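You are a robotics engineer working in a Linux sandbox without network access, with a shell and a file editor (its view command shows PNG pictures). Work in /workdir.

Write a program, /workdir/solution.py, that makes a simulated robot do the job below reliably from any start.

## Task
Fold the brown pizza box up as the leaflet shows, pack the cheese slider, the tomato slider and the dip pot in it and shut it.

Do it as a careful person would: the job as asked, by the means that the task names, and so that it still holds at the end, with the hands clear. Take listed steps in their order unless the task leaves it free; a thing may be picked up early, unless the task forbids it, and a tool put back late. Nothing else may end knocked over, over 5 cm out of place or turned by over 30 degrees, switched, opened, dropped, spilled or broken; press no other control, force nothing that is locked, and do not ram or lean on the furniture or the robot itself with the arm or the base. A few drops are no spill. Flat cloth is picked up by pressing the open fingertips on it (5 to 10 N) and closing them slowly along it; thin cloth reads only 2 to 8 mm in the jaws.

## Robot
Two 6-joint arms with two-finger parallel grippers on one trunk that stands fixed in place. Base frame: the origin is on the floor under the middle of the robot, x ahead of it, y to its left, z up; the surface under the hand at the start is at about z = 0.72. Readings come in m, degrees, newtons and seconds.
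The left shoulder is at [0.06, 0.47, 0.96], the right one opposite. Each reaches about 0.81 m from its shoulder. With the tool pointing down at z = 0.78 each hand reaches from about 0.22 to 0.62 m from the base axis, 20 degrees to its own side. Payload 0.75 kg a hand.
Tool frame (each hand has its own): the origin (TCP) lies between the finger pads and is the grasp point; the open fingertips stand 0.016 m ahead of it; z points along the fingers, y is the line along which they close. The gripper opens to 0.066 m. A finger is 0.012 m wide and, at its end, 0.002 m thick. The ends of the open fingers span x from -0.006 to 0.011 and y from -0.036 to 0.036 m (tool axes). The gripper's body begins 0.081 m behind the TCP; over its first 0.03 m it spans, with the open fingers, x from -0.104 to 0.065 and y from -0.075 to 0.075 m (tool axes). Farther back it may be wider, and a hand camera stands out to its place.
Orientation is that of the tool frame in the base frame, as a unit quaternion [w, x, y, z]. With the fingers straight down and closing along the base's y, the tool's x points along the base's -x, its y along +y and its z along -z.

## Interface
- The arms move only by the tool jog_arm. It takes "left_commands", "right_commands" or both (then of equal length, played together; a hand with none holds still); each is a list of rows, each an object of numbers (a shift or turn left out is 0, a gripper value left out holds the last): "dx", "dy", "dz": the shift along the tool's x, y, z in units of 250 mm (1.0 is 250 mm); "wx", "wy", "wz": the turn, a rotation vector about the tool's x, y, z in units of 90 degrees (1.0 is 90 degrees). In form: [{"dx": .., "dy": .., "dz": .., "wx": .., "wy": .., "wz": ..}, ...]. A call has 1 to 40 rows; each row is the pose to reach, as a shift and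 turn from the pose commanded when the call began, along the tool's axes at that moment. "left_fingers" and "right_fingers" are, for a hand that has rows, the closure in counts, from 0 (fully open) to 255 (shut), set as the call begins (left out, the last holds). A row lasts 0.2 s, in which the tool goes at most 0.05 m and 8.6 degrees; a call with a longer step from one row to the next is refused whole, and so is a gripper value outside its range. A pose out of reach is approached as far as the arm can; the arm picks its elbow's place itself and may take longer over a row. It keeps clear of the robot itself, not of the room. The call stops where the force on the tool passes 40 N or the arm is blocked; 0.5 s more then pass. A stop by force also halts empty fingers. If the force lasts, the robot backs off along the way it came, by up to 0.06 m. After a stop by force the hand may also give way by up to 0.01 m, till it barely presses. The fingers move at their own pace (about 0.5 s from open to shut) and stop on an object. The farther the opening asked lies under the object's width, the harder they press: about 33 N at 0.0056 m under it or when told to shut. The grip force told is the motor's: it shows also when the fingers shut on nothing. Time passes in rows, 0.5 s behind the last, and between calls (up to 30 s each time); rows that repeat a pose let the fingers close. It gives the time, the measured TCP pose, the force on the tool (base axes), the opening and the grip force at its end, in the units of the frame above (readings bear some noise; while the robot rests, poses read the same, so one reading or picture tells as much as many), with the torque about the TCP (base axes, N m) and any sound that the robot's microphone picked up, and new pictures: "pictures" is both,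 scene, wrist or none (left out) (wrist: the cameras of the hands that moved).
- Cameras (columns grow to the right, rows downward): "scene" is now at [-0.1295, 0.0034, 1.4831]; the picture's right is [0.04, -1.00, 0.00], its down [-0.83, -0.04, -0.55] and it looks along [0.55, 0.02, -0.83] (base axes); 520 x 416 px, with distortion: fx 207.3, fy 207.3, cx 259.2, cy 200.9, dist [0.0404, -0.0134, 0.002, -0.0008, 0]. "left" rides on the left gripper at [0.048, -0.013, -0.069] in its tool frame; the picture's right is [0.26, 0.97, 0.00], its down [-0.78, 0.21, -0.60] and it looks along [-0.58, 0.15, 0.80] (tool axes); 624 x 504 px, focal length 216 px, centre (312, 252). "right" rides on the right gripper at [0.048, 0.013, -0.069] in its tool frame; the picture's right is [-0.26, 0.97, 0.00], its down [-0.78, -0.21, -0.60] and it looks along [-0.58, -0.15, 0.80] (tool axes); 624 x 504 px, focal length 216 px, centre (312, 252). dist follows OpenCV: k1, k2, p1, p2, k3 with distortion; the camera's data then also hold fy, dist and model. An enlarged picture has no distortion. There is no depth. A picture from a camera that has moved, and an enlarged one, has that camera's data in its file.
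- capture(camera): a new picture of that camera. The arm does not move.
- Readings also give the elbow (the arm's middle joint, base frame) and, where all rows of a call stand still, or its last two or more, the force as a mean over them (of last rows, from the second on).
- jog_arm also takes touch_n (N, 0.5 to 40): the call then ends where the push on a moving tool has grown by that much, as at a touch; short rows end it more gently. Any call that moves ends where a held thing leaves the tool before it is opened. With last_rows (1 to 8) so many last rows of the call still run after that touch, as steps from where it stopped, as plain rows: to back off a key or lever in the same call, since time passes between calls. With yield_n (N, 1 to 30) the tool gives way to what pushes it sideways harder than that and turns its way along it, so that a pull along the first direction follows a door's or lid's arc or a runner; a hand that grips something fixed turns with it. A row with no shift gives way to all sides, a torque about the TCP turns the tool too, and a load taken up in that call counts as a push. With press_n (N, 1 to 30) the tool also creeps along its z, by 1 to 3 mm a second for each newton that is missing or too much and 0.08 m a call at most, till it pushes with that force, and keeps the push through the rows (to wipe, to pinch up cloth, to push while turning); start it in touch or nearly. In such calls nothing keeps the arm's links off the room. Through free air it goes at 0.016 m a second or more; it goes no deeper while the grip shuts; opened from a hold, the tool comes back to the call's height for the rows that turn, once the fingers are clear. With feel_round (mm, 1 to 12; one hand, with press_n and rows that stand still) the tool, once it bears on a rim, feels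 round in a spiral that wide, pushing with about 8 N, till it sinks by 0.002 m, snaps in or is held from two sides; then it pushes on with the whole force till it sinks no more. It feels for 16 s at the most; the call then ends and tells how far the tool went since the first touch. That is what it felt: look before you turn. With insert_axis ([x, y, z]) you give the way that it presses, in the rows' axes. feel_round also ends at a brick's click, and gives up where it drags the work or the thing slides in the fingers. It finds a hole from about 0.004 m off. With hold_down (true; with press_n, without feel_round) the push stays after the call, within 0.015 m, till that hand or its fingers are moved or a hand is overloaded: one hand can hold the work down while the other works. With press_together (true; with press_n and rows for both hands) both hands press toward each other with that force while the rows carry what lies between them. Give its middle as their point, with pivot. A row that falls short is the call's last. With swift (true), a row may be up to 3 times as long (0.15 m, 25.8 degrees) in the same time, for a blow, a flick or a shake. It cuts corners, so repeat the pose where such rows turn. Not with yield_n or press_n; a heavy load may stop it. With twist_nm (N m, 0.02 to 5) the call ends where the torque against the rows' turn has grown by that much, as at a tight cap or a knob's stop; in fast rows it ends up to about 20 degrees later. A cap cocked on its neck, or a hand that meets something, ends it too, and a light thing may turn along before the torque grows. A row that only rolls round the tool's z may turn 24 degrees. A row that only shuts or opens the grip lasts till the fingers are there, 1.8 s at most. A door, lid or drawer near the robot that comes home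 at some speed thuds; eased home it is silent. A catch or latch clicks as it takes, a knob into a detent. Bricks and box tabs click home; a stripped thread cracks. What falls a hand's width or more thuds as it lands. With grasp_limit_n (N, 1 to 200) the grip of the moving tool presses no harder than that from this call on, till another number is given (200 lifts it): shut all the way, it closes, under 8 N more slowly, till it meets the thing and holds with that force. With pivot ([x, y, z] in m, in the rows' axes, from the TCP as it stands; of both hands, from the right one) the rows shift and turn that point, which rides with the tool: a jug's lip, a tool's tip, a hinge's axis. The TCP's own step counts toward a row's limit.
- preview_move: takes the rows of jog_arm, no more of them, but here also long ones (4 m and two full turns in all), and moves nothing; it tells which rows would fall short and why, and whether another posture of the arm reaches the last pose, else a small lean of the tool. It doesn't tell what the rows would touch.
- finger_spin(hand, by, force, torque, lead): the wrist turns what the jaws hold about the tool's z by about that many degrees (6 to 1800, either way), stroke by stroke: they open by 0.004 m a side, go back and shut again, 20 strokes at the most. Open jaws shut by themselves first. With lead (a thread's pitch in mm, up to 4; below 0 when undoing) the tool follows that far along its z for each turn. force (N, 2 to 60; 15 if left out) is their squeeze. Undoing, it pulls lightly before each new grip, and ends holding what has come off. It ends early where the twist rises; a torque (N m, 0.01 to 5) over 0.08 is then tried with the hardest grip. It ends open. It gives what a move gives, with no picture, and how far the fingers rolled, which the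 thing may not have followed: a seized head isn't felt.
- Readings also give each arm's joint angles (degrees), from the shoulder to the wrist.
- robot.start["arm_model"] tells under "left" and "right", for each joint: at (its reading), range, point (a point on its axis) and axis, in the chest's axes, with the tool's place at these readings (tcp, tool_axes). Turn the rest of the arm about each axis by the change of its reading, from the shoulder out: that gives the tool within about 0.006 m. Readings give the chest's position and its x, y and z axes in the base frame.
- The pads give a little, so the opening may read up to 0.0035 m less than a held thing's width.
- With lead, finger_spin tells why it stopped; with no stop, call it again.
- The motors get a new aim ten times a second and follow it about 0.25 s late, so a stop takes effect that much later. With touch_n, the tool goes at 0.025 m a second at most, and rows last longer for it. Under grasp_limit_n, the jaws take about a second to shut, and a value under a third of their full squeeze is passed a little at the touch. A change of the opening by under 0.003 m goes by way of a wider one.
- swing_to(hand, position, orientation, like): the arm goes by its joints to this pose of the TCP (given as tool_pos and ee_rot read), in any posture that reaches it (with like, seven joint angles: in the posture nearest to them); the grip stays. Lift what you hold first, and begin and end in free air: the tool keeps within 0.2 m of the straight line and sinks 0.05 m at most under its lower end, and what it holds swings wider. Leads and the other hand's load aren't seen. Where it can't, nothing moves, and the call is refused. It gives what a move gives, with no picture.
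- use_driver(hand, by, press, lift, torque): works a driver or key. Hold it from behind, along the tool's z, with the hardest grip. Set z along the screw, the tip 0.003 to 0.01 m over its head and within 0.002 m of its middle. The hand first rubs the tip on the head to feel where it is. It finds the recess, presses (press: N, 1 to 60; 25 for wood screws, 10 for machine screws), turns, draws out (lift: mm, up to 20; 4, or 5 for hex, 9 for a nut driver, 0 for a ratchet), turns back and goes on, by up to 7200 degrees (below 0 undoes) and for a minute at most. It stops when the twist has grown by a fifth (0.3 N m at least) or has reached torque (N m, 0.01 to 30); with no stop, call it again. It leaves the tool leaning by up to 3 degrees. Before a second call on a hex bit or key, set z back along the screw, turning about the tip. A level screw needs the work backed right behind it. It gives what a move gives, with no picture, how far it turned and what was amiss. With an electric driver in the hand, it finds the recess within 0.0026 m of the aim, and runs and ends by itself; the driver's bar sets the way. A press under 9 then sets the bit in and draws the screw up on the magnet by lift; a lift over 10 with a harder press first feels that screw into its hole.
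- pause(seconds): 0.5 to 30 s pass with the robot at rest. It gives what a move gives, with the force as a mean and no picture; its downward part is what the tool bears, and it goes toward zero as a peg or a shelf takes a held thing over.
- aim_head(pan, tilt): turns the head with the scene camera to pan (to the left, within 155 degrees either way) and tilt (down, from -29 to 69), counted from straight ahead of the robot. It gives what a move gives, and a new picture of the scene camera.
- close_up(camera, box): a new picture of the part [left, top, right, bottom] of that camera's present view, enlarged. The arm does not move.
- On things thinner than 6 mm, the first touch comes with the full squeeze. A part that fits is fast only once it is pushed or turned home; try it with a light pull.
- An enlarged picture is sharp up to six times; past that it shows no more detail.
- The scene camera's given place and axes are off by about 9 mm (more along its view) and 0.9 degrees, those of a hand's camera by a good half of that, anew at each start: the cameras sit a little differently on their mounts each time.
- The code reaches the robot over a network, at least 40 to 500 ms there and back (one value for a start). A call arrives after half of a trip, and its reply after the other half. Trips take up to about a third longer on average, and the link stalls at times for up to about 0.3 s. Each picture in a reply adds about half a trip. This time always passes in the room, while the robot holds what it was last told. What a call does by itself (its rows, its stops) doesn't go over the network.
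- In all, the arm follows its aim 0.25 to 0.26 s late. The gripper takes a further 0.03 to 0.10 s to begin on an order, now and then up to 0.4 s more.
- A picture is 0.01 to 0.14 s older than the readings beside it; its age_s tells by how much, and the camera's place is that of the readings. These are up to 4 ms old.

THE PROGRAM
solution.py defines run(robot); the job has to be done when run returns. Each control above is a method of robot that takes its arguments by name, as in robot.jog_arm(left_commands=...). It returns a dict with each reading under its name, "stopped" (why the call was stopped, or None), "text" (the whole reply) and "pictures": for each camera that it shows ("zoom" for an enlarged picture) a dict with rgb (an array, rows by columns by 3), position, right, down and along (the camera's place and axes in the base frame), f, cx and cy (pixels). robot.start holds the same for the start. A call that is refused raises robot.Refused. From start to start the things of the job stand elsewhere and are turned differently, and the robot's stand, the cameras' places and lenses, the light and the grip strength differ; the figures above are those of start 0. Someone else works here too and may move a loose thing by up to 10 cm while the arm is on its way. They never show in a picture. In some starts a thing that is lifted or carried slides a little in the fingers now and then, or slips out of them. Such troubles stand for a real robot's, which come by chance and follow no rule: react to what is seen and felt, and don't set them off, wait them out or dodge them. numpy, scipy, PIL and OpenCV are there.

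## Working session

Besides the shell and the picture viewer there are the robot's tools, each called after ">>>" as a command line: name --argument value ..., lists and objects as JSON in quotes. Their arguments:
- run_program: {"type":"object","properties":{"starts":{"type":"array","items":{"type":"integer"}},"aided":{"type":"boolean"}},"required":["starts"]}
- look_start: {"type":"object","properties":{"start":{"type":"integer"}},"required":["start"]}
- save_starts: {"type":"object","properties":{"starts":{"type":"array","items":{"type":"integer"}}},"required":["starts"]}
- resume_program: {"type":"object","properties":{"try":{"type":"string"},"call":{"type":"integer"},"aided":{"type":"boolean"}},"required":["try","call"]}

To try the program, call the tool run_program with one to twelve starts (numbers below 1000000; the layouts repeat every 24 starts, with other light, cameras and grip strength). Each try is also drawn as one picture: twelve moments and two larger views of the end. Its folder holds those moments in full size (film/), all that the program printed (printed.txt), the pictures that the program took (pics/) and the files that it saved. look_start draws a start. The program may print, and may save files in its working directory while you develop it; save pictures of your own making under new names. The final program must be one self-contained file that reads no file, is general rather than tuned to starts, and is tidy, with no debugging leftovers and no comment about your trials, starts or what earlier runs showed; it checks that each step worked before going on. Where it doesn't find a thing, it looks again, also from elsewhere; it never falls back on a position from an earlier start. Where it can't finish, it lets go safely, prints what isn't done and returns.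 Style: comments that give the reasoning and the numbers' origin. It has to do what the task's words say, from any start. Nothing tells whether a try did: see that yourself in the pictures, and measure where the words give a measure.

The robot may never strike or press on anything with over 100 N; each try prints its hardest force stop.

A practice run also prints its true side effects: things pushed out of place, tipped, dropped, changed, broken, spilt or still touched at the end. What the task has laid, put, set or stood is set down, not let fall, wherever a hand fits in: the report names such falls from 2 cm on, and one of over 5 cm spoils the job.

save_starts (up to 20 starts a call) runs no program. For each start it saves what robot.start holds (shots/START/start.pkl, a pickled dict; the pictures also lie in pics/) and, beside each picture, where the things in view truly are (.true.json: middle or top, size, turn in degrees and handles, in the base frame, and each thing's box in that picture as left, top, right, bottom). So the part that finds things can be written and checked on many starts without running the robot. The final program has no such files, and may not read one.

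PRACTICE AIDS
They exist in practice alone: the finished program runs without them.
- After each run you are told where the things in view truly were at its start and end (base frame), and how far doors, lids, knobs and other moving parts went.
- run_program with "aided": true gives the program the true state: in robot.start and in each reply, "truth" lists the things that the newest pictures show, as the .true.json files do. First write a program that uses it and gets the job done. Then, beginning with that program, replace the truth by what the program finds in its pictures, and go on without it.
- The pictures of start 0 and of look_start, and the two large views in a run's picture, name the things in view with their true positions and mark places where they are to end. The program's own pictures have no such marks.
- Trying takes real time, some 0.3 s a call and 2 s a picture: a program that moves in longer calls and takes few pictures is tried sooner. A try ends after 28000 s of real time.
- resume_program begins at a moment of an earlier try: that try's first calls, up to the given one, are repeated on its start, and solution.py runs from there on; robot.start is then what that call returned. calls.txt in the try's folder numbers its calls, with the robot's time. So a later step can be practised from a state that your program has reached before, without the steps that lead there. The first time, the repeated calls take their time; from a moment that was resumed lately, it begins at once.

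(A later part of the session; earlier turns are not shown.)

View /workdir/runs/056_start95/film.png

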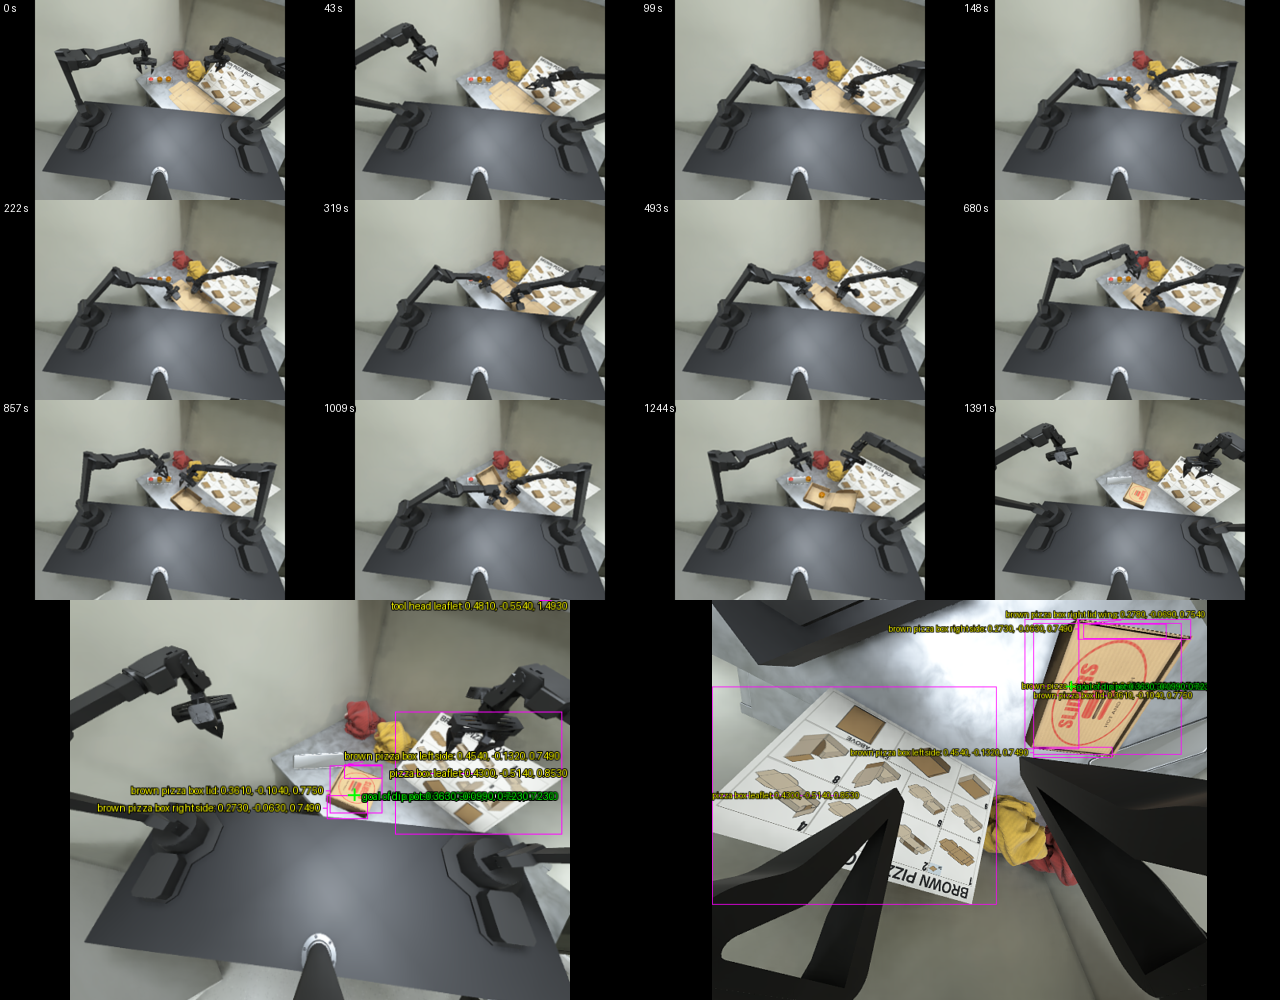

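```bash
cd /workdir; wc -l src/*.py; cat src/a_head.py src/b_box.py src/c_arm.py
```

```text
   120 src/a_head.py
   104 src/b_box.py
   138 src/c_arm.py
   262 src/d_motion.py
   536 src/e_vision.py
   679 src/f_fold.py
   241 src/g_pack.py
    16 src/z_run.py
  2096 total
"""Fold the pizza box, pack it and shut it.

Lengths are in mm, forces in N; hinge angles and leans are in degrees, joint angles in radians.
"""
import heapq
import itertools
import re
from collections import Counter, namedtuple
from functools import cached_property

import cv2
import numpy as np
from scipy.ndimage import map_coordinates
from scipy.spatial.transform import Rotation

TABLE = 720.0
UP = np.array([0.0, 0.0, 1.0])
NO_FORCE = np.zeros(3)


class GiveUp(Exception):
    """A step cannot be finished."""


class Miss(Exception):
    """One attempt at a step went wrong."""


# ---------------------------------------------------------------- geometry

def norm(v):
    return np.linalg.norm(v, axis=-1)


def unit(v):
    v = np.asarray(v, float)
    return v / norm(v)[..., None]


def cos(degrees):
    return np.cos(np.radians(degrees))


def sin(degrees):
    return np.sin(np.radians(degrees))


def rot(axis, angle):
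    """Rotations about the x, y or z axis (0, 1, 2) by any array of angles."""
    R = np.zeros(np.shape(angle) + (3, 3))
    i, j = (axis + 1) % 3, (axis + 2) % 3
    R[..., axis, axis] = 1
    R[..., i, i] = R[..., j, j] = np.cos(angle)
    R[..., j, i] = np.sin(angle)
    R[..., i, j] = -np.sin(angle)
    return R


def turn(vector):
    return cv2.Rodrigues(np.asarray(vector, float))[0]


def about(axis, degrees):
    """Rotations about a unit vector by any array of angles."""
    K = np.cross(np.eye(3), axis)
    return np.eye(3) + np.multiply.outer(sin(degrees), K) + np.multiply.outer(1 - cos(degrees), K @ K)


def turn_vector(R):
    return Rotation.from_matrix(R).as_rotvec()


def frame(z, y):
    """Axes with this z, and with y as near to the given one as it can be."""
    z = unit(z)
    y = unit(y - z * np.sum(y * z, axis=-1, keepdims=True))
    return np.stack([np.cross(y, z), y, z], axis=-1)


def polygon_sides(corners):
    """Outward normals and offsets of a convex polygon's sides."""
    run = np.roll(corners, -1, axis=0) - corners
    normals = unit(np.c_[run[:, 1], -run[:, 0]])
    normals *= np.sign(np.sum(normals * (corners - corners.mean(0)), axis=1))[:, None]
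    return normals, np.sum(normals * corners, axis=1)


class Slab:
    """A convex polygon with a thickness, lying on the x-y plane of the axes R at t."""

    def __init__(self, corners, thickness, R=np.eye(3), t=np.zeros(3), sides=None):
        self.corners, self.thickness, self.R, self.t = np.asarray(corners, float), thickness, R, t
        self.normals, self.offsets = sides or polygon_sides(self.corners)

    def world(self, points):
        return np.asarray(points, float) @ self.R.T + self.t

    def distance(self, points, sideways=False):
        """Negative inside: how far it is to the nearest face, or to the nearest side."""
        p = (points - self.t) @ self.R
        aside = (p[..., :2] @ self.normals.T - self.offsets).max(-1)
        above = abs(p[..., 2] - self.thickness / 2) - self.thickness / 2
        outside = np.hypot(np.maximum(aside, 0), np.maximum(above, 0))
        return np.where(outside > 0, outside, aside if sideways else np.maximum(aside, above))

    def range_along(self, eye, rays):
        """How far each ray from the eye goes before it enters the slab; inf for a miss."""
        normals = np.r_[np.c_[self.normals, 0 * self.offsets], [UP, -UP]]
        room = np.r_[self.offsets, self.thickness, 0] - normals @ ((eye - self.t) @ self.R)
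        rate = rays @ self.R @ normals.T
        crossing = room / np.where(abs(rate) < 1e-9, 1e-9, rate)
        enters = np.where(rate <= -1e-9, crossing, 0).max(-1)
        leaves = np.where(rate > -1e-9, crossing, np.inf).min(-1)
        return np.where(enters < leaves, enters, np.inf)


def rectangle(x0, x1, y0, y1):
    return [(x0, y0), (x1, y0), (x1, y1), (x0, y1)]


# ---------------------------------------------------------------- the box
# The flat blank, measured in pictures of it: u runs from the middle of the base to the front wall,
# v to the left of that. A '+' or '-' in a panel's name is the sign of its v.

CARD = 3.0
Panel = namedtuple('Panel', 'parent hinge outward reach corners')


def mirrored(half):
    return half + [(u, -v) for u, v in reversed(half)]


def make_panels():
    panels = {
        'base': Panel(None, None, None, 0, rectangle(-91.7, 91.5, -96.5, 96.5)),
        'front wall': Panel('base', (91.5, 0), (1, 0), 55.0, rectangle(91.5, 146.5, -98, 98)),
        'wall top': Panel('front wall', (146.5, 0), (1, 0), 6.8, rectangle(146.5, 153.3, -94, 94)),
        'inner wall': Panel('wall top', (153.3, 0), (1, 0), 51.5, rectangle(153.3, 204.8, -94, 94)),
        'back wall': Panel('base', (-91.7, 0), (-1, 0), 55.2, rectangle(-146.9, -91.7, -98, 98)),
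        'lid': Panel('back wall', (-146.9, 0), (-1, 0), 172.9, rectangle(-319.8, -146.9, -92, 92)),
        'flap': Panel('lid', (-319.8, 0), (-1, 0), 47.2, mirrored([(-319.8, 88), (-367, 78)])),
    }
    for s, tag in ((1, '+'), (-1, '-')):
        panels['side' + tag] = Panel('base', (0, s * 96.5), (0, s), 55.2,
                                     rectangle(-88.2, 88.2, s * 96.5, s * 151.7))
        for e, end in ((1, 'front'), (-1, 'back')):
            ear = [(88.2, 99), (147, 99), (147, 140), (129, 150.2), (88.2, 150.2)]
            panels[f'{end} ear{tag}'] = Panel('side' + tag, (e * 88.2, s * 124.6), (e, 0), 58.8,
                                              [(e * u, s * v) for u, v in ear])
        wing = [(-150, 92), (-158, 108), (-172, 121), (-204, 135.6), (-292, 135.6), (-312, 92)]
        panels['wing' + tag] = Panel('lid', (-248, s * 92), (0, s), 43.6, [(u, s * v) for u, v in wing])
    return panels


PANELS = make_panels()
SIDES = {name: polygon_sides(np.array(p.corners, float)) for name, p in PANELS.items()}
TUCKED = {'front wall': 90, 'wall top': 75, 'inner wall': 104}      # the finished front wall


class Crease(namedtuple('Crease', 'middle out up along')):
    """A crease in the room: its panel starts out along 'out' and folds toward 'up'."""

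    def radial(self, angle):
        return self.out * cos(angle) + self.up * sin(angle)

    def normal(self, angle):
        return self.radial(angle + 90)

    def point(self, angle, radius, along=0.0):
        """A point on the panel's outer face."""
        return self.middle + self.radial(angle) * radius - self.normal(angle) * CARD / 2 + self.along * along


class Box:
    """Where the box is: x, y and heading of the blank, the panel that lies on the table, all hinge angles.

    While it is carried, 'tip' turns all of it nose down about the back wall's foot.
    """

    def __init__(self, place, ground='base', angles=None, tip=0.0):
        self.place = np.array(place, float)
        self.ground = ground
        self.angles = dict.fromkeys(PANELS, 0.0) | (angles or {})
        flat = {'base': (np.eye(3), np.zeros(3))}
        for name, panel in PANELS.items():
            if panel.parent:
                hinge = np.r_[panel.hinge, CARD / 2]
                fold = turn(np.array([panel.outward[1], -panel.outward[0], 0]) * np.radians(self.angles[name]))
                R, t = flat[panel.parent]
                flat[name] = R @ fold, t + R @ (hinge - fold @ hinge)
        heading, foot = rot(2, np.radians(self.place[2])), np.r_[PANELS['back wall'].hinge, CARD / 2]
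        tipped = heading @ rot(1, np.radians(tip))
        R0 = tipped @ flat[ground][0].T
        t0 = np.r_[self.place[:2], TABLE] + (heading - tipped) @ foot - R0 @ flat[ground][1]
        self.slabs = {name: Slab(PANELS[name].corners, CARD, R0 @ R, t0 + R0 @ t, SIDES[name])
                      for name, (R, t) in flat.items()}

    @property
    def tucked(self):
        return self.angles['inner wall'] == TUCKED['inner wall']

    def folded(self, angles):
        return Box(self.place, self.ground, self.angles | angles)

    def moved(self, place):
        return Box(place, self.ground, self.angles)

    def at(self, u, v, height=CARD, panel=None):
        return self.slabs[panel or self.ground].world([u, v, height])

    def axes(self, panel=None):
        """The u, v and inward directions of a panel."""
        return self.slabs[panel or self.ground].R.T

    def crease(self, name):
        panel = PANELS[name]
        parent = self.slabs[panel.parent]
        out, up = parent.R[:, :2] @ panel.outward, parent.R[:, 2]
        return Crease(parent.world(np.r_[panel.hinge, CARD / 2]), out, up, np.cross(up, out))

    def solids(self, *but):
        return [slab for name, slab in self.slabs.items() if name not in but]


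# ---------------------------------------------------------------- the arms
# Link lengths and joint ranges are those of robot.start['arm_model'].

UPPER_ARM = np.array([59.55, 0.0, 300.0])
FOREARM, HAND = 300.0, 199.7
TOOL_IN_WRIST = np.array([[0.0, 0, 1], [0, 1, 0], [-1, 0, 0]])
JOINT_AXES = (2, 1, 1, 0, 1, 0)
# The elbow is kept off full stretch and the wrist off straight, where small moves need big joint turns.
JOINT_RANGE = np.radians([[-170, 170], [-100, 68], [14, 172], [-170, 170], [12, 120], [-170, 170]])
TIP = np.array([3.3, 0.0, 15.5])     # between the fingers' ends, in the tool frame
FULL_GAP = 66.0

# The joints are springs (N m a radian) with friction: a fixed part (N m) and a share of the load.
# Fitted to how far the readings trail the commands, free and pressing.
STIFFNESS = np.array([65.0, 270, 230, 45, 60, 15])
DRY_FRICTION = np.array([0.32, 0.1, 0.3, 0.08, 0.08, 0.07])
LOAD_FRICTION = 0.36

# The hand as balls (x, y, z, radius) in the tool frame: rail, both cameras, motor and wrist.
HAND_BALLS = np.array(
    [(x, y, -86, 16) for x in (-21, 9) for y in (-60, -36, -12, 12, 36, 60)]
    + [(53, 13, -83, 15), (53, -13, -83, 15), (34, 0, -92, 16), (-58, 0, -106, 22), (-88, 0, -117, 31),
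       (0, 22, -120, 30), (0, -22, -120, 30), (0, 0, -160, 35), (0, 0, -200, 36)], float)
# One finger likewise, y counted from its end's inner face; the first ball is the part that does the touching.
FINGER_BALLS = np.array([(2.7, 3, 8, 5), (1.7, 6.5, -5, 8), (0.6, 10, -19, 11), (-0.5, 14, -34, 14),
                         (12, 17.5, -44, 12), (-14, 17.5, -44, 12), (-1.6, 17, -62, 16)], float)
FINGER_COUNT = 2 * len(FINGER_BALLS)
RADII = np.r_[np.repeat(FINGER_BALLS[:, 3], 2), HAND_BALLS[:, 3], [32] * 6, [40] * 4]

# The plate that carries both shoulders overhangs the table, lower than the box's walls stand; measured in pictures.
PLATE = Slab(rectangle(-250, 170, -600, 600), 73, t=np.array([0, 0, 760.0]))
TABLE_TOP = Slab(rectangle(-2000, 2000, -2000, 2000), 500, t=np.array([0, 0, TABLE - 500]))

Way = namedtuple('Way', 'tip R force step', defaults=(NO_FORCE, 10.0))


def chain(shoulder, q):
    """For any array of postures: joint axes, points on them, the tip and the tool's axes."""
    R = np.broadcast_to(np.eye(3), q.shape[:-1] + (3, 3))
    p = np.broadcast_to(shoulder, q.shape[:-1] + (3,))
    axes, points = [], []
    links = {1: UPPER_ARM, 2: np.array([FOREARM, 0, 0]), 5: np.array([HAND, 0, 0])}
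    for j, axis in enumerate(JOINT_AXES):
        axes.append(R[..., axis])
        points.append(p)
        R = R @ rot(axis, q[..., j] - (np.pi / 2 if j == 2 else 0))
        if j in links:
            p = p + R @ links[j]
    R = R @ TOOL_IN_WRIST
    return np.stack(axes, -2), np.stack(points, -2), p + R @ TIP, R


def finger_counts(gap):
    """Closure counts for an opening; the linkage is slightly curved."""
    return int(round(np.interp(gap, [0, 24, 45, FULL_GAP], [255, 160, 80, 0])))


class Arm:
    """One arm. Postures are true joint angles: the readings plus the offsets found by calibration."""

    def __init__(self, name):
        side = 1 if name == 'left' else -1
        self.name = name
        self.shoulder = np.array([60.0, 470.0 * side, 960.0])
        self.signs = np.array([-1, 1, 1, -1, 1, -1]) if side > 0 else np.ones(6)
        self.offsets = np.zeros(6)
        self.q = self.read = self.sent = self.mount = None     # aim, reading, last command, camera place
        self.sliding = np.zeros(6)                             # which way each joint's friction was last taken up
        self.force = NO_FORCE
        self.gap, self.holding = FULL_GAP, False

    def pose(self, q=None):
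        return chain(self.shoulder, self.q if q is None else q)[2:]

    def measured(self):
        return self.read + self.offsets

    def solve(self, tip, R):
        """The elbow-up, wrist-down posture for any array of poses; nan where out of reach."""
        wrist_R = R @ TOOL_IN_WRIST.T
        w = tip - R @ TIP - wrist_R[..., 0] * HAND - self.shoulder
        r, d = np.hypot(w[..., 0], w[..., 1]), norm(w)
        upper, crank = norm(UPPER_ARM), np.arctan2(UPPER_ARM[0], UPPER_ARM[2])
        c = (upper ** 2 + d ** 2 - FOREARM ** 2) / (2 * upper * d)
        raised = np.pi / 2 - np.arctan2(w[..., 2], r) - np.arccos(np.where(abs(c) < 1, c, np.nan))
        q0, q1 = np.arctan2(w[..., 1], w[..., 0]), raised - crank
        q2 = np.arctan2(r - upper * np.sin(raised), w[..., 2] - upper * np.cos(raised)) % (2 * np.pi) - q1
        M = np.swapaxes(rot(2, q0) @ rot(1, q1 + q2 - np.pi / 2), -1, -2) @ wrist_R
        return np.stack([q0, q1, q2, np.arctan2(M[..., 1, 0], -M[..., 2, 0]),
                         np.arccos(np.clip(M[..., 0, 0], -1, 1)), np.arctan2(M[..., 0, 1], M[..., 0, 2])], -1)

    def balls(self, q=None, gap=None):
        """Centres of the balls that cover fingers, hand, forearm and upper arm."""
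        _, points, tip, R = chain(self.shoulder, self.q if q is None else q)
        fingers = np.repeat(FINGER_BALLS[:, :3], 2, axis=0)
        fingers[:, 1] += (self.gap if gap is None else gap) / 2
        fingers[1::2, 1] *= -1
        hand = (np.r_[fingers, HAND_BALLS[:, :3]] - TIP) @ np.swapaxes(R, -1, -2) + tip[..., None, :]
        shoulder, elbow, wrist = (points[..., j, None, :] for j in (1, 2, 4))
        return np.concatenate([hand, wrist + (elbow - wrist) * np.linspace(1 / 6, 1, 6)[:, None],
                               elbow + (shoulder - elbow) * np.linspace(0.15, 0.6, 4)[:, None]], -2)

    def command_for(self, q, force):
        """The TCP pose to command so that the soft joints come to rest at q, pushing with that force."""
        axes, points, tip, R = chain(self.shoulder, q)
        elbow, wrist = points[2], points[4]
        masses = ((1, 0.8, points[1] + (elbow - points[1]) * 0.7), (2, 0.8, elbow + (wrist - elbow) * 0.55),
                  (4, 0.4, wrist + (tip - wrist) * 0.23), (5, 0.6, tip + R @ [-18, 0, -115]))
        weight = sum(np.cross(axes, (at - points) / 1000) @ UP * 9.81 * kg * (np.arange(6) <= last)
                     for last, kg, at in masses)
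        push = np.cross(axes, (tip - points) / 1000) @ force
        friction = DRY_FRICTION + LOAD_FRICTION * abs(weight + push)
        # What the robot's own weight compensation leaves over grows with the shoulder's load.
        load = -weight[1]
        sag = np.radians([0, -0.15 * (load - 6), 0.08 * (load - 7), 0.3, -0.1 * (load - 7), -0.2])
        tip, R = self.pose(q - self.offsets + sag + (push + friction * self.sliding) / STIFFNESS)
        return tip - R @ TIP, R


def joint_room(q):
    """Degrees left to the nearest end of a joint's range."""
    room = np.degrees(np.minimum(q - JOINT_RANGE[:, 0], JOINT_RANGE[:, 1] - q).min(-1))
    return np.nan_to_num(room, nan=-99)


def clearance(balls, solids, skip=0):
    """Least distance from the balls, but for the first 'skip', to any of the solids."""
    least = np.full(balls.shape[:-2], 999.0)
    for solid in solids:
        least = np.minimum(least, (solid.distance(balls[..., skip:, :]) - RADII[skip:]).min(-1))
    return least


def arm_to_arm(a, b):
    squares = (a ** 2).sum(-1)[..., :, None] + (b ** 2).sum(-1)[..., None, :] - 2 * a @ np.swapaxes(b, -1, -2)
    return (np.sqrt(np.maximum(squares, 0)) - RADII[:, None] - RADII).min((-1, -2))
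```

```bash
cd /workdir; cat src/d_motion.py
```

```text
# ---------------------------------------------------------------- moving

Plan = namedtuple('Plan', 'score arm R index tips q balls')


def tilted(toward, lean, side, roll=0.0):
    """Tool axes with the wrist leaning 'toward' and to the left of that; at roll 0 the jaws close that way."""
    across = np.cross(UP, toward)
    z = -unit(UP + np.multiply.outer(np.tan(np.radians(lean)), toward)
              + np.multiply.outer(np.tan(np.radians(side)), across))
    return frame(z, np.cross(z, across)) @ rot(2, np.radians(roll))


def resting_height(R):
    """How far above a level surface the middle of the tilted 10 x 4 mm tip is when it touches."""
    return 4.9 * abs(R[..., 2, 0]) + 2 * abs(R[..., 2, 1])


class Mover:
    """Plays paths on the robot and finds paths that keep clear of the room and the other arm."""

    def __init__(self, robot):
        self.robot = robot
        self.left, self.right = self.arms = Arm('left'), Arm('right')
        self.rng = np.random.default_rng(0)
        self.box = None
        self.things = {}        # everything on the table but the box, as slabs
        self.clicks = 0
        self.take(robot.start)
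        for arm in self.arms:
            arm.q, arm.sent = arm.measured(), self.tool_reading(arm)

    def other(self, arm):
        return self.right if arm is self.left else self.left

    def tool_reading(self, arm):
        w, x, y, z = self.reply[arm.name + '_ee_rot']
        return np.array(self.reply[arm.name + '_tool_pos']) * 1000, Rotation.from_quat([x, y, z, w]).as_matrix()

    def opening(self, arm):
        return self.reply[arm.name + '_finger_gap'] * 1000

    def take(self, reply):
        """Note a reply. Joint readings are rounded to 0.1 degrees, so the finer tool reading sharpens them."""
        self.reply = reply
        self.clicks += sum(line.count('click') for line in re.findall(r'^heard:.*', reply['text'], re.M))
        for arm in self.arms:
            q = np.radians(np.delete(reply[arm.name + '_joint angles'], 2)) * arm.signs
            p, R = self.tool_reading(arm)
            axes, points, tip, R_joints = chain(arm.shoulder, q)
            tcp = tip - R_joints @ TIP
            rates = np.r_[np.cross(axes, tcp - points).T / 0.1, axes.T / 0.0012, np.eye(6) / 0.0005]
            misses = np.r_[(p - tcp) / 0.1, turn_vector(R @ R_joints.T) / 0.0012, np.zeros(6)]
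            arm.read = q + np.linalg.lstsq(rates, misses, rcond=None)[0]
        return reply

    def play(self, paths, gaps=None, **options):
        """Run lists of (posture, force), one row each, on one or both arms."""
        count = max(len(path) for path in paths.values())
        poses = {}
        for arm, path in paths.items():
            poses[arm] = []
            for q, force in path + path[-1:] * (count - len(path)):
                axes, points, tip, _ = chain(arm.shoulder, q)
                # Friction acts against the way each joint goes; a growing push sinks in by 0.25 mm a newton.
                sink = 0.25 * force * max(1 - norm(arm.force) / max(norm(force), 1e-6), 0)
                shift = q - arm.q + np.linalg.solve(np.c_[np.cross(axes, tip - points), axes].T, np.r_[sink, 0, 0, 0])
                arm.sliding = np.clip(arm.sliding + shift / np.radians(0.08), -1, 1)
                arm.q, arm.force = q, force
                poses[arm].append(arm.command_for(q, force))
        for arm, gap in (gaps or {}).items():
            arm.gap = gap
            options[arm.name + '_fingers'] = finger_counts(gap)
        slides = 0
        while poses[arm]:
            poses = {arm: seq[1:] for arm, seq in self.legal_rows(poses).items()}
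            for arm, seq in poses.items():
                p0, R0 = arm.sent
                options[arm.name + '_commands'] = [
                    dict(zip(('dx', 'dy', 'dz', 'wx', 'wy', 'wz'),
                             np.r_[(p - p0) @ R0 / 250, turn_vector(R0.T @ R) / (np.pi / 2)].tolist()))
                    for p, R in seq[:40]]
            try:
                stopped = self.take(self.robot.jog_arm(**options))['stopped']
            except self.robot.Refused as refusal:
                for arm in paths:
                    arm.force = NO_FORCE
                    arm.q = arm.measured()
                raise Miss(str(refusal)) from refusal
            for arm, seq in poses.items():
                arm.sent = self.tool_reading(arm) if stopped else seq[:40][-1]
            # Open jaws that slide off a panel are taken for a lost hold; that is no reason to stop.
            slid = re.search(r'row (\d+) \((\w+) hand\): the held thing left', stopped or '')
            if stopped and not (slid and not getattr(self, slid[2]).holding):
                for arm in paths:
                    arm.q, arm.force = arm.measured(), NO_FORCE
                raise Miss(stopped)
            slides += bool(slid)
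            poses = {arm: seq[int(slid[1]) - (slides < 4) if slid else 40:] for arm, seq in poses.items()}
            for arm in paths:
                if f'{arm.name} hand out of reach' in self.reply['text'] and not poses[arm] and (
                        norm(arm.pose(arm.measured())[0] - arm.pose()[0]) > 9 + norm(arm.force)):
                    self.settle(arm)
                    raise Miss(f'the {arm.name} hand fell short')

    @staticmethod
    def legal_rows(poses):
        """The last commanded pose and these, with more between where a row would pass 50 mm or 8.6 degrees."""
        rows = {arm: [arm.sent] for arm in poses}
        for goals in zip(*poses.values()):
            steps = [(seq[-1], p - seq[-1][0], turn_vector(seq[-1][1].T @ R))
                     for seq, (p, R) in zip(rows.values(), goals)]
            parts = int(max(max(norm(d) / 48, np.degrees(norm(w)) / 8.4) for _, d, w in steps)) + 1
            for seq, ((p, R), d, w) in zip(rows.values(), steps):
                seq += [(p + d * i / parts, R @ turn(w * i / parts)) for i in range(1, parts + 1)]
        return rows

    def straight(self, arm, ways):
        """Rows that take the tip through the ways in straight lines."""
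        (tip, R), force, rows = arm.pose(), arm.force, []
        for way in ways:
            w = turn_vector(R.T @ way.R)
            count = max(1, int(np.ceil(max(norm(way.tip - tip) / way.step, np.degrees(norm(w)) / 6,
                                           norm(way.force - force) / 6) - 1e-6)))
            for f in np.arange(1, count + 1) / count:
                q = arm.solve(tip + (way.tip - tip) * f, R @ turn(w * f))
                if joint_room(q) < -9 or abs(q - (rows[-1][0] if rows else arm.q)).max() > 1:
                    raise Miss(f'the {arm.name} arm cannot follow its path')
                rows.append((q, force + (way.force - force) * f))
            tip, R, force = way.tip, way.R, way.force
        return rows

    def move(self, arm, *ways, gap=None, rest=0, **options):
        """Move one hand. If the other presses on the box, it leans against half of the sideways push."""
        rows = self.straight(arm, ways or [Way(*arm.pose(), arm.force)])
        paths = {arm: rows + rows[-1:] * rest}
        holder = self.other(arm)
        if holder.force[2] < 0 and any(force.any() for _, force in rows):
            paths[holder] = [(holder.q, np.r_[-force[:2] / 2, holder.force[2]]) for _, force in rows]
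        self.play(paths, None if gap is None else {arm: gap}, **options)

    def settle(self, arm):
        """In free air: put what the arm is off its aim into the next commands."""
        arm.q = arm.measured()
        arm.sent = arm.command_for(arm.q, arm.force)

    def room(self):
        return [PLATE, *self.things.values()]

    def rate(self, arm, R, tips, gap, boxes, touched=(), cost=0.0, keep=30):
        """The best of many strokes, whose tip passes tips[:, k] with axes R or R[:, k] while the box is boxes[k].

        The fingers may touch the named panels and come down to the table; all else should stay 25 mm off.
        """
        q = arm.solve(tips, R if R.ndim == 4 else R[:, None])
        room = joint_room(q).min(1)
        smooth = abs(np.diff(q, axis=1, prepend=q[:, :1])).max((1, 2)) < 2.2
        index = np.flatnonzero((room > 0) & smooth)
        q, cost = q[index], np.broadcast_to(cost, len(R))[index]
        balls = arm.balls(q, gap)
        clear = np.minimum(clearance(balls, self.room()), clearance(balls, [TABLE_TOP], FINGER_COUNT)).min(1)
        near = clear < 40       # the robot refuses commands that meet its plate, and those lack the offsets
        clear[near] = np.minimum(clear[near], clearance(arm.balls(q[near] - arm.offsets, gap), [PLATE]).min(1) + 2)
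        for k, box in enumerate(boxes):
            at = balls[:, min(k, q.shape[1] - 1)]
            clear = np.minimum(clear, clearance(at, box.solids(), FINGER_COUNT))
            clear = np.minimum(clear, clearance(at, box.solids(*touched), 2) + 10)
        score = (np.minimum(clear, 25) + 3 * np.minimum(clear - 10, 0) + 0.5 * np.minimum(room[index], 15)
                 - cost - 1.5 * abs(q[:, 0] - arm.q).max(1))
        return [Plan(score[i], arm, R[index[i]], index[i], tips[index[i]], q[i], balls[i])
                for i in np.argsort(-score)[:keep] if clear[i] > 3]

    @staticmethod
    def pair(first, second):
        """The best two plans, one of each list, that also keep the arms apart: score and both plans."""
        best = -np.inf, None, None
        scores, balls = np.array([b.score for b in second]), np.array([b.balls for b in second], np.float32)
        for a in first if second else ():
            hopeful = np.flatnonzero(a.score + scores + 30 > best[0])
            if len(hopeful):
                apart = arm_to_arm(a.balls.astype(np.float32), balls[hopeful, :, None]).min((1, 2))
                total = a.score + scores[hopeful] + np.minimum(apart, 30) + 3 * np.minimum(apart - 15, 0)
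                total[apart < 6] = -np.inf
                if total.max() > best[0]:
                    best = total.max(), a, second[hopeful[total.argmax()]]
        return best

    def free_space(self, arm, q, gap):
        balls = arm.balls(q, gap)
        solids = self.room() + [TABLE_TOP] + (self.box.solids() if self.box else [])
        return np.minimum(clearance(balls, solids), arm_to_arm(balls, self.other(arm).balls()) - 5)

    def route(self, arm, goal, gap):
        """Postures from here to the goal with straight, free joint moves between them; None if none is found."""
        nodes = [arm.q, goal]
        for q in (arm.q, goal):
            tip, R = arm.pose(q)
            home = unit((arm.shoulder - tip) * [1, 1, 0])
            nodes += [arm.solve(tip + shift, R) for d in (25, 60, 130)
                      for shift in (UP * d, -R[:, 2] * d, (UP + home) * d)]
            spread = tip + UP * 130 + home * 60 + self.rng.normal(0, 70, (25, 3))
            nodes += list(arm.solve(spread, Rotation.from_rotvec(self.rng.normal(0, 0.3, (25, 3))).as_matrix() @ R))
        nodes = np.array(nodes[:2] + [q for q in nodes[2:] if joint_room(q) > 0])
        tips, space = arm.pose(nodes)[0], self.free_space(arm, nodes, gap)

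        def length(i, j):
            return max(norm(tips[i] - tips[j]) / 45, np.degrees(abs(nodes[i] - nodes[j]).max()) / 8)

        def free(i, j):
            f = np.linspace(0, 1, int(3 * length(i, j)) + 3)
            wanted = np.minimum(20, np.minimum(space[i] + 12 * f * length(i, j) / 4,
                                               space[j] + 12 * (1 - f) * length(i, j) / 4) - 2)
            return (self.free_space(arm, nodes[i] + f[:, None] * (nodes[j] - nodes[i]), gap) > wanted).all()

        queue, done = [(0.0, 0.0, [0])], set()
        while queue:
            _, so_far, path = heapq.heappop(queue)
            if path[-1] in done or (len(path) > 1 and not free(*path[-2:])):
                continue
            if path[-1] == 1:
                return nodes[path]
            done.add(path[-1])
            for j in range(len(nodes)):
                if j not in done and (j == 1 or space[j] > 15):
                    total = so_far + length(path[-1], j) + 1
                    heapq.heappush(queue, (total + length(j, 1), total, path + [j]))
        return None

    def fly(self, arm, tip, R, gap=None, **options):
        """Take a free hand to a pose, sending the other one out of the way if it has to."""
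        goal = arm.solve(tip, R)
        if joint_room(goal) < -9:
            raise Miss(f'a place is out of reach of the {arm.name} arm')
        other, widest = self.other(arm), max(arm.gap, gap or 0)
        crowded = arm_to_arm(arm.balls(goal, widest), other.balls()) < 30 and not other.force.any()
        postures = None if crowded else self.route(arm, goal, widest)
        if postures is None and not other.force.any() and norm(other.pose()[0] - self.parking(other)) > 30:
            self.park(other)
        if postures is None:
            postures = self.route(arm, goal, widest)
        if postures is None:
            raise Miss(f'no free way for the {arm.name} arm')
        rows = []
        for a, b in zip(postures, postures[1:]):
            tips, axes = arm.pose(a + np.linspace(0, 1, 11)[:, None] * (b - a))
            turns = np.degrees(norm(turn_vector(np.swapaxes(axes[:-1], 1, 2) @ axes[1:])))
            count = int(10 * max(norm(np.diff(tips, axis=0)).max() / 40, turns.max() / 7.5)) + 1
            rows += [(a + (b - a) * f, NO_FORCE) for f in np.r_[np.arange(1, count + 1) / count, 1]]
        self.play({arm: rows}, None if gap is None else {arm: gap}, **options)
        self.settle(arm)

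    @staticmethod
    def parking(arm):
        """Well above the table and off to the arm's own side."""
        return np.array([300.0, arm.shoulder[1] * 0.75, 1060.0])

    def park(self, arm):
        R = tilted(np.array([0.0, 1.0, 0.0]), np.zeros(12), np.zeros(12), np.arange(12) * 30.0)
        tips = np.broadcast_to(self.parking(arm), (12, 1, 3))
        self.fly(arm, self.parking(arm), self.rate(arm, R, tips, arm.gap, [])[0].R)
```

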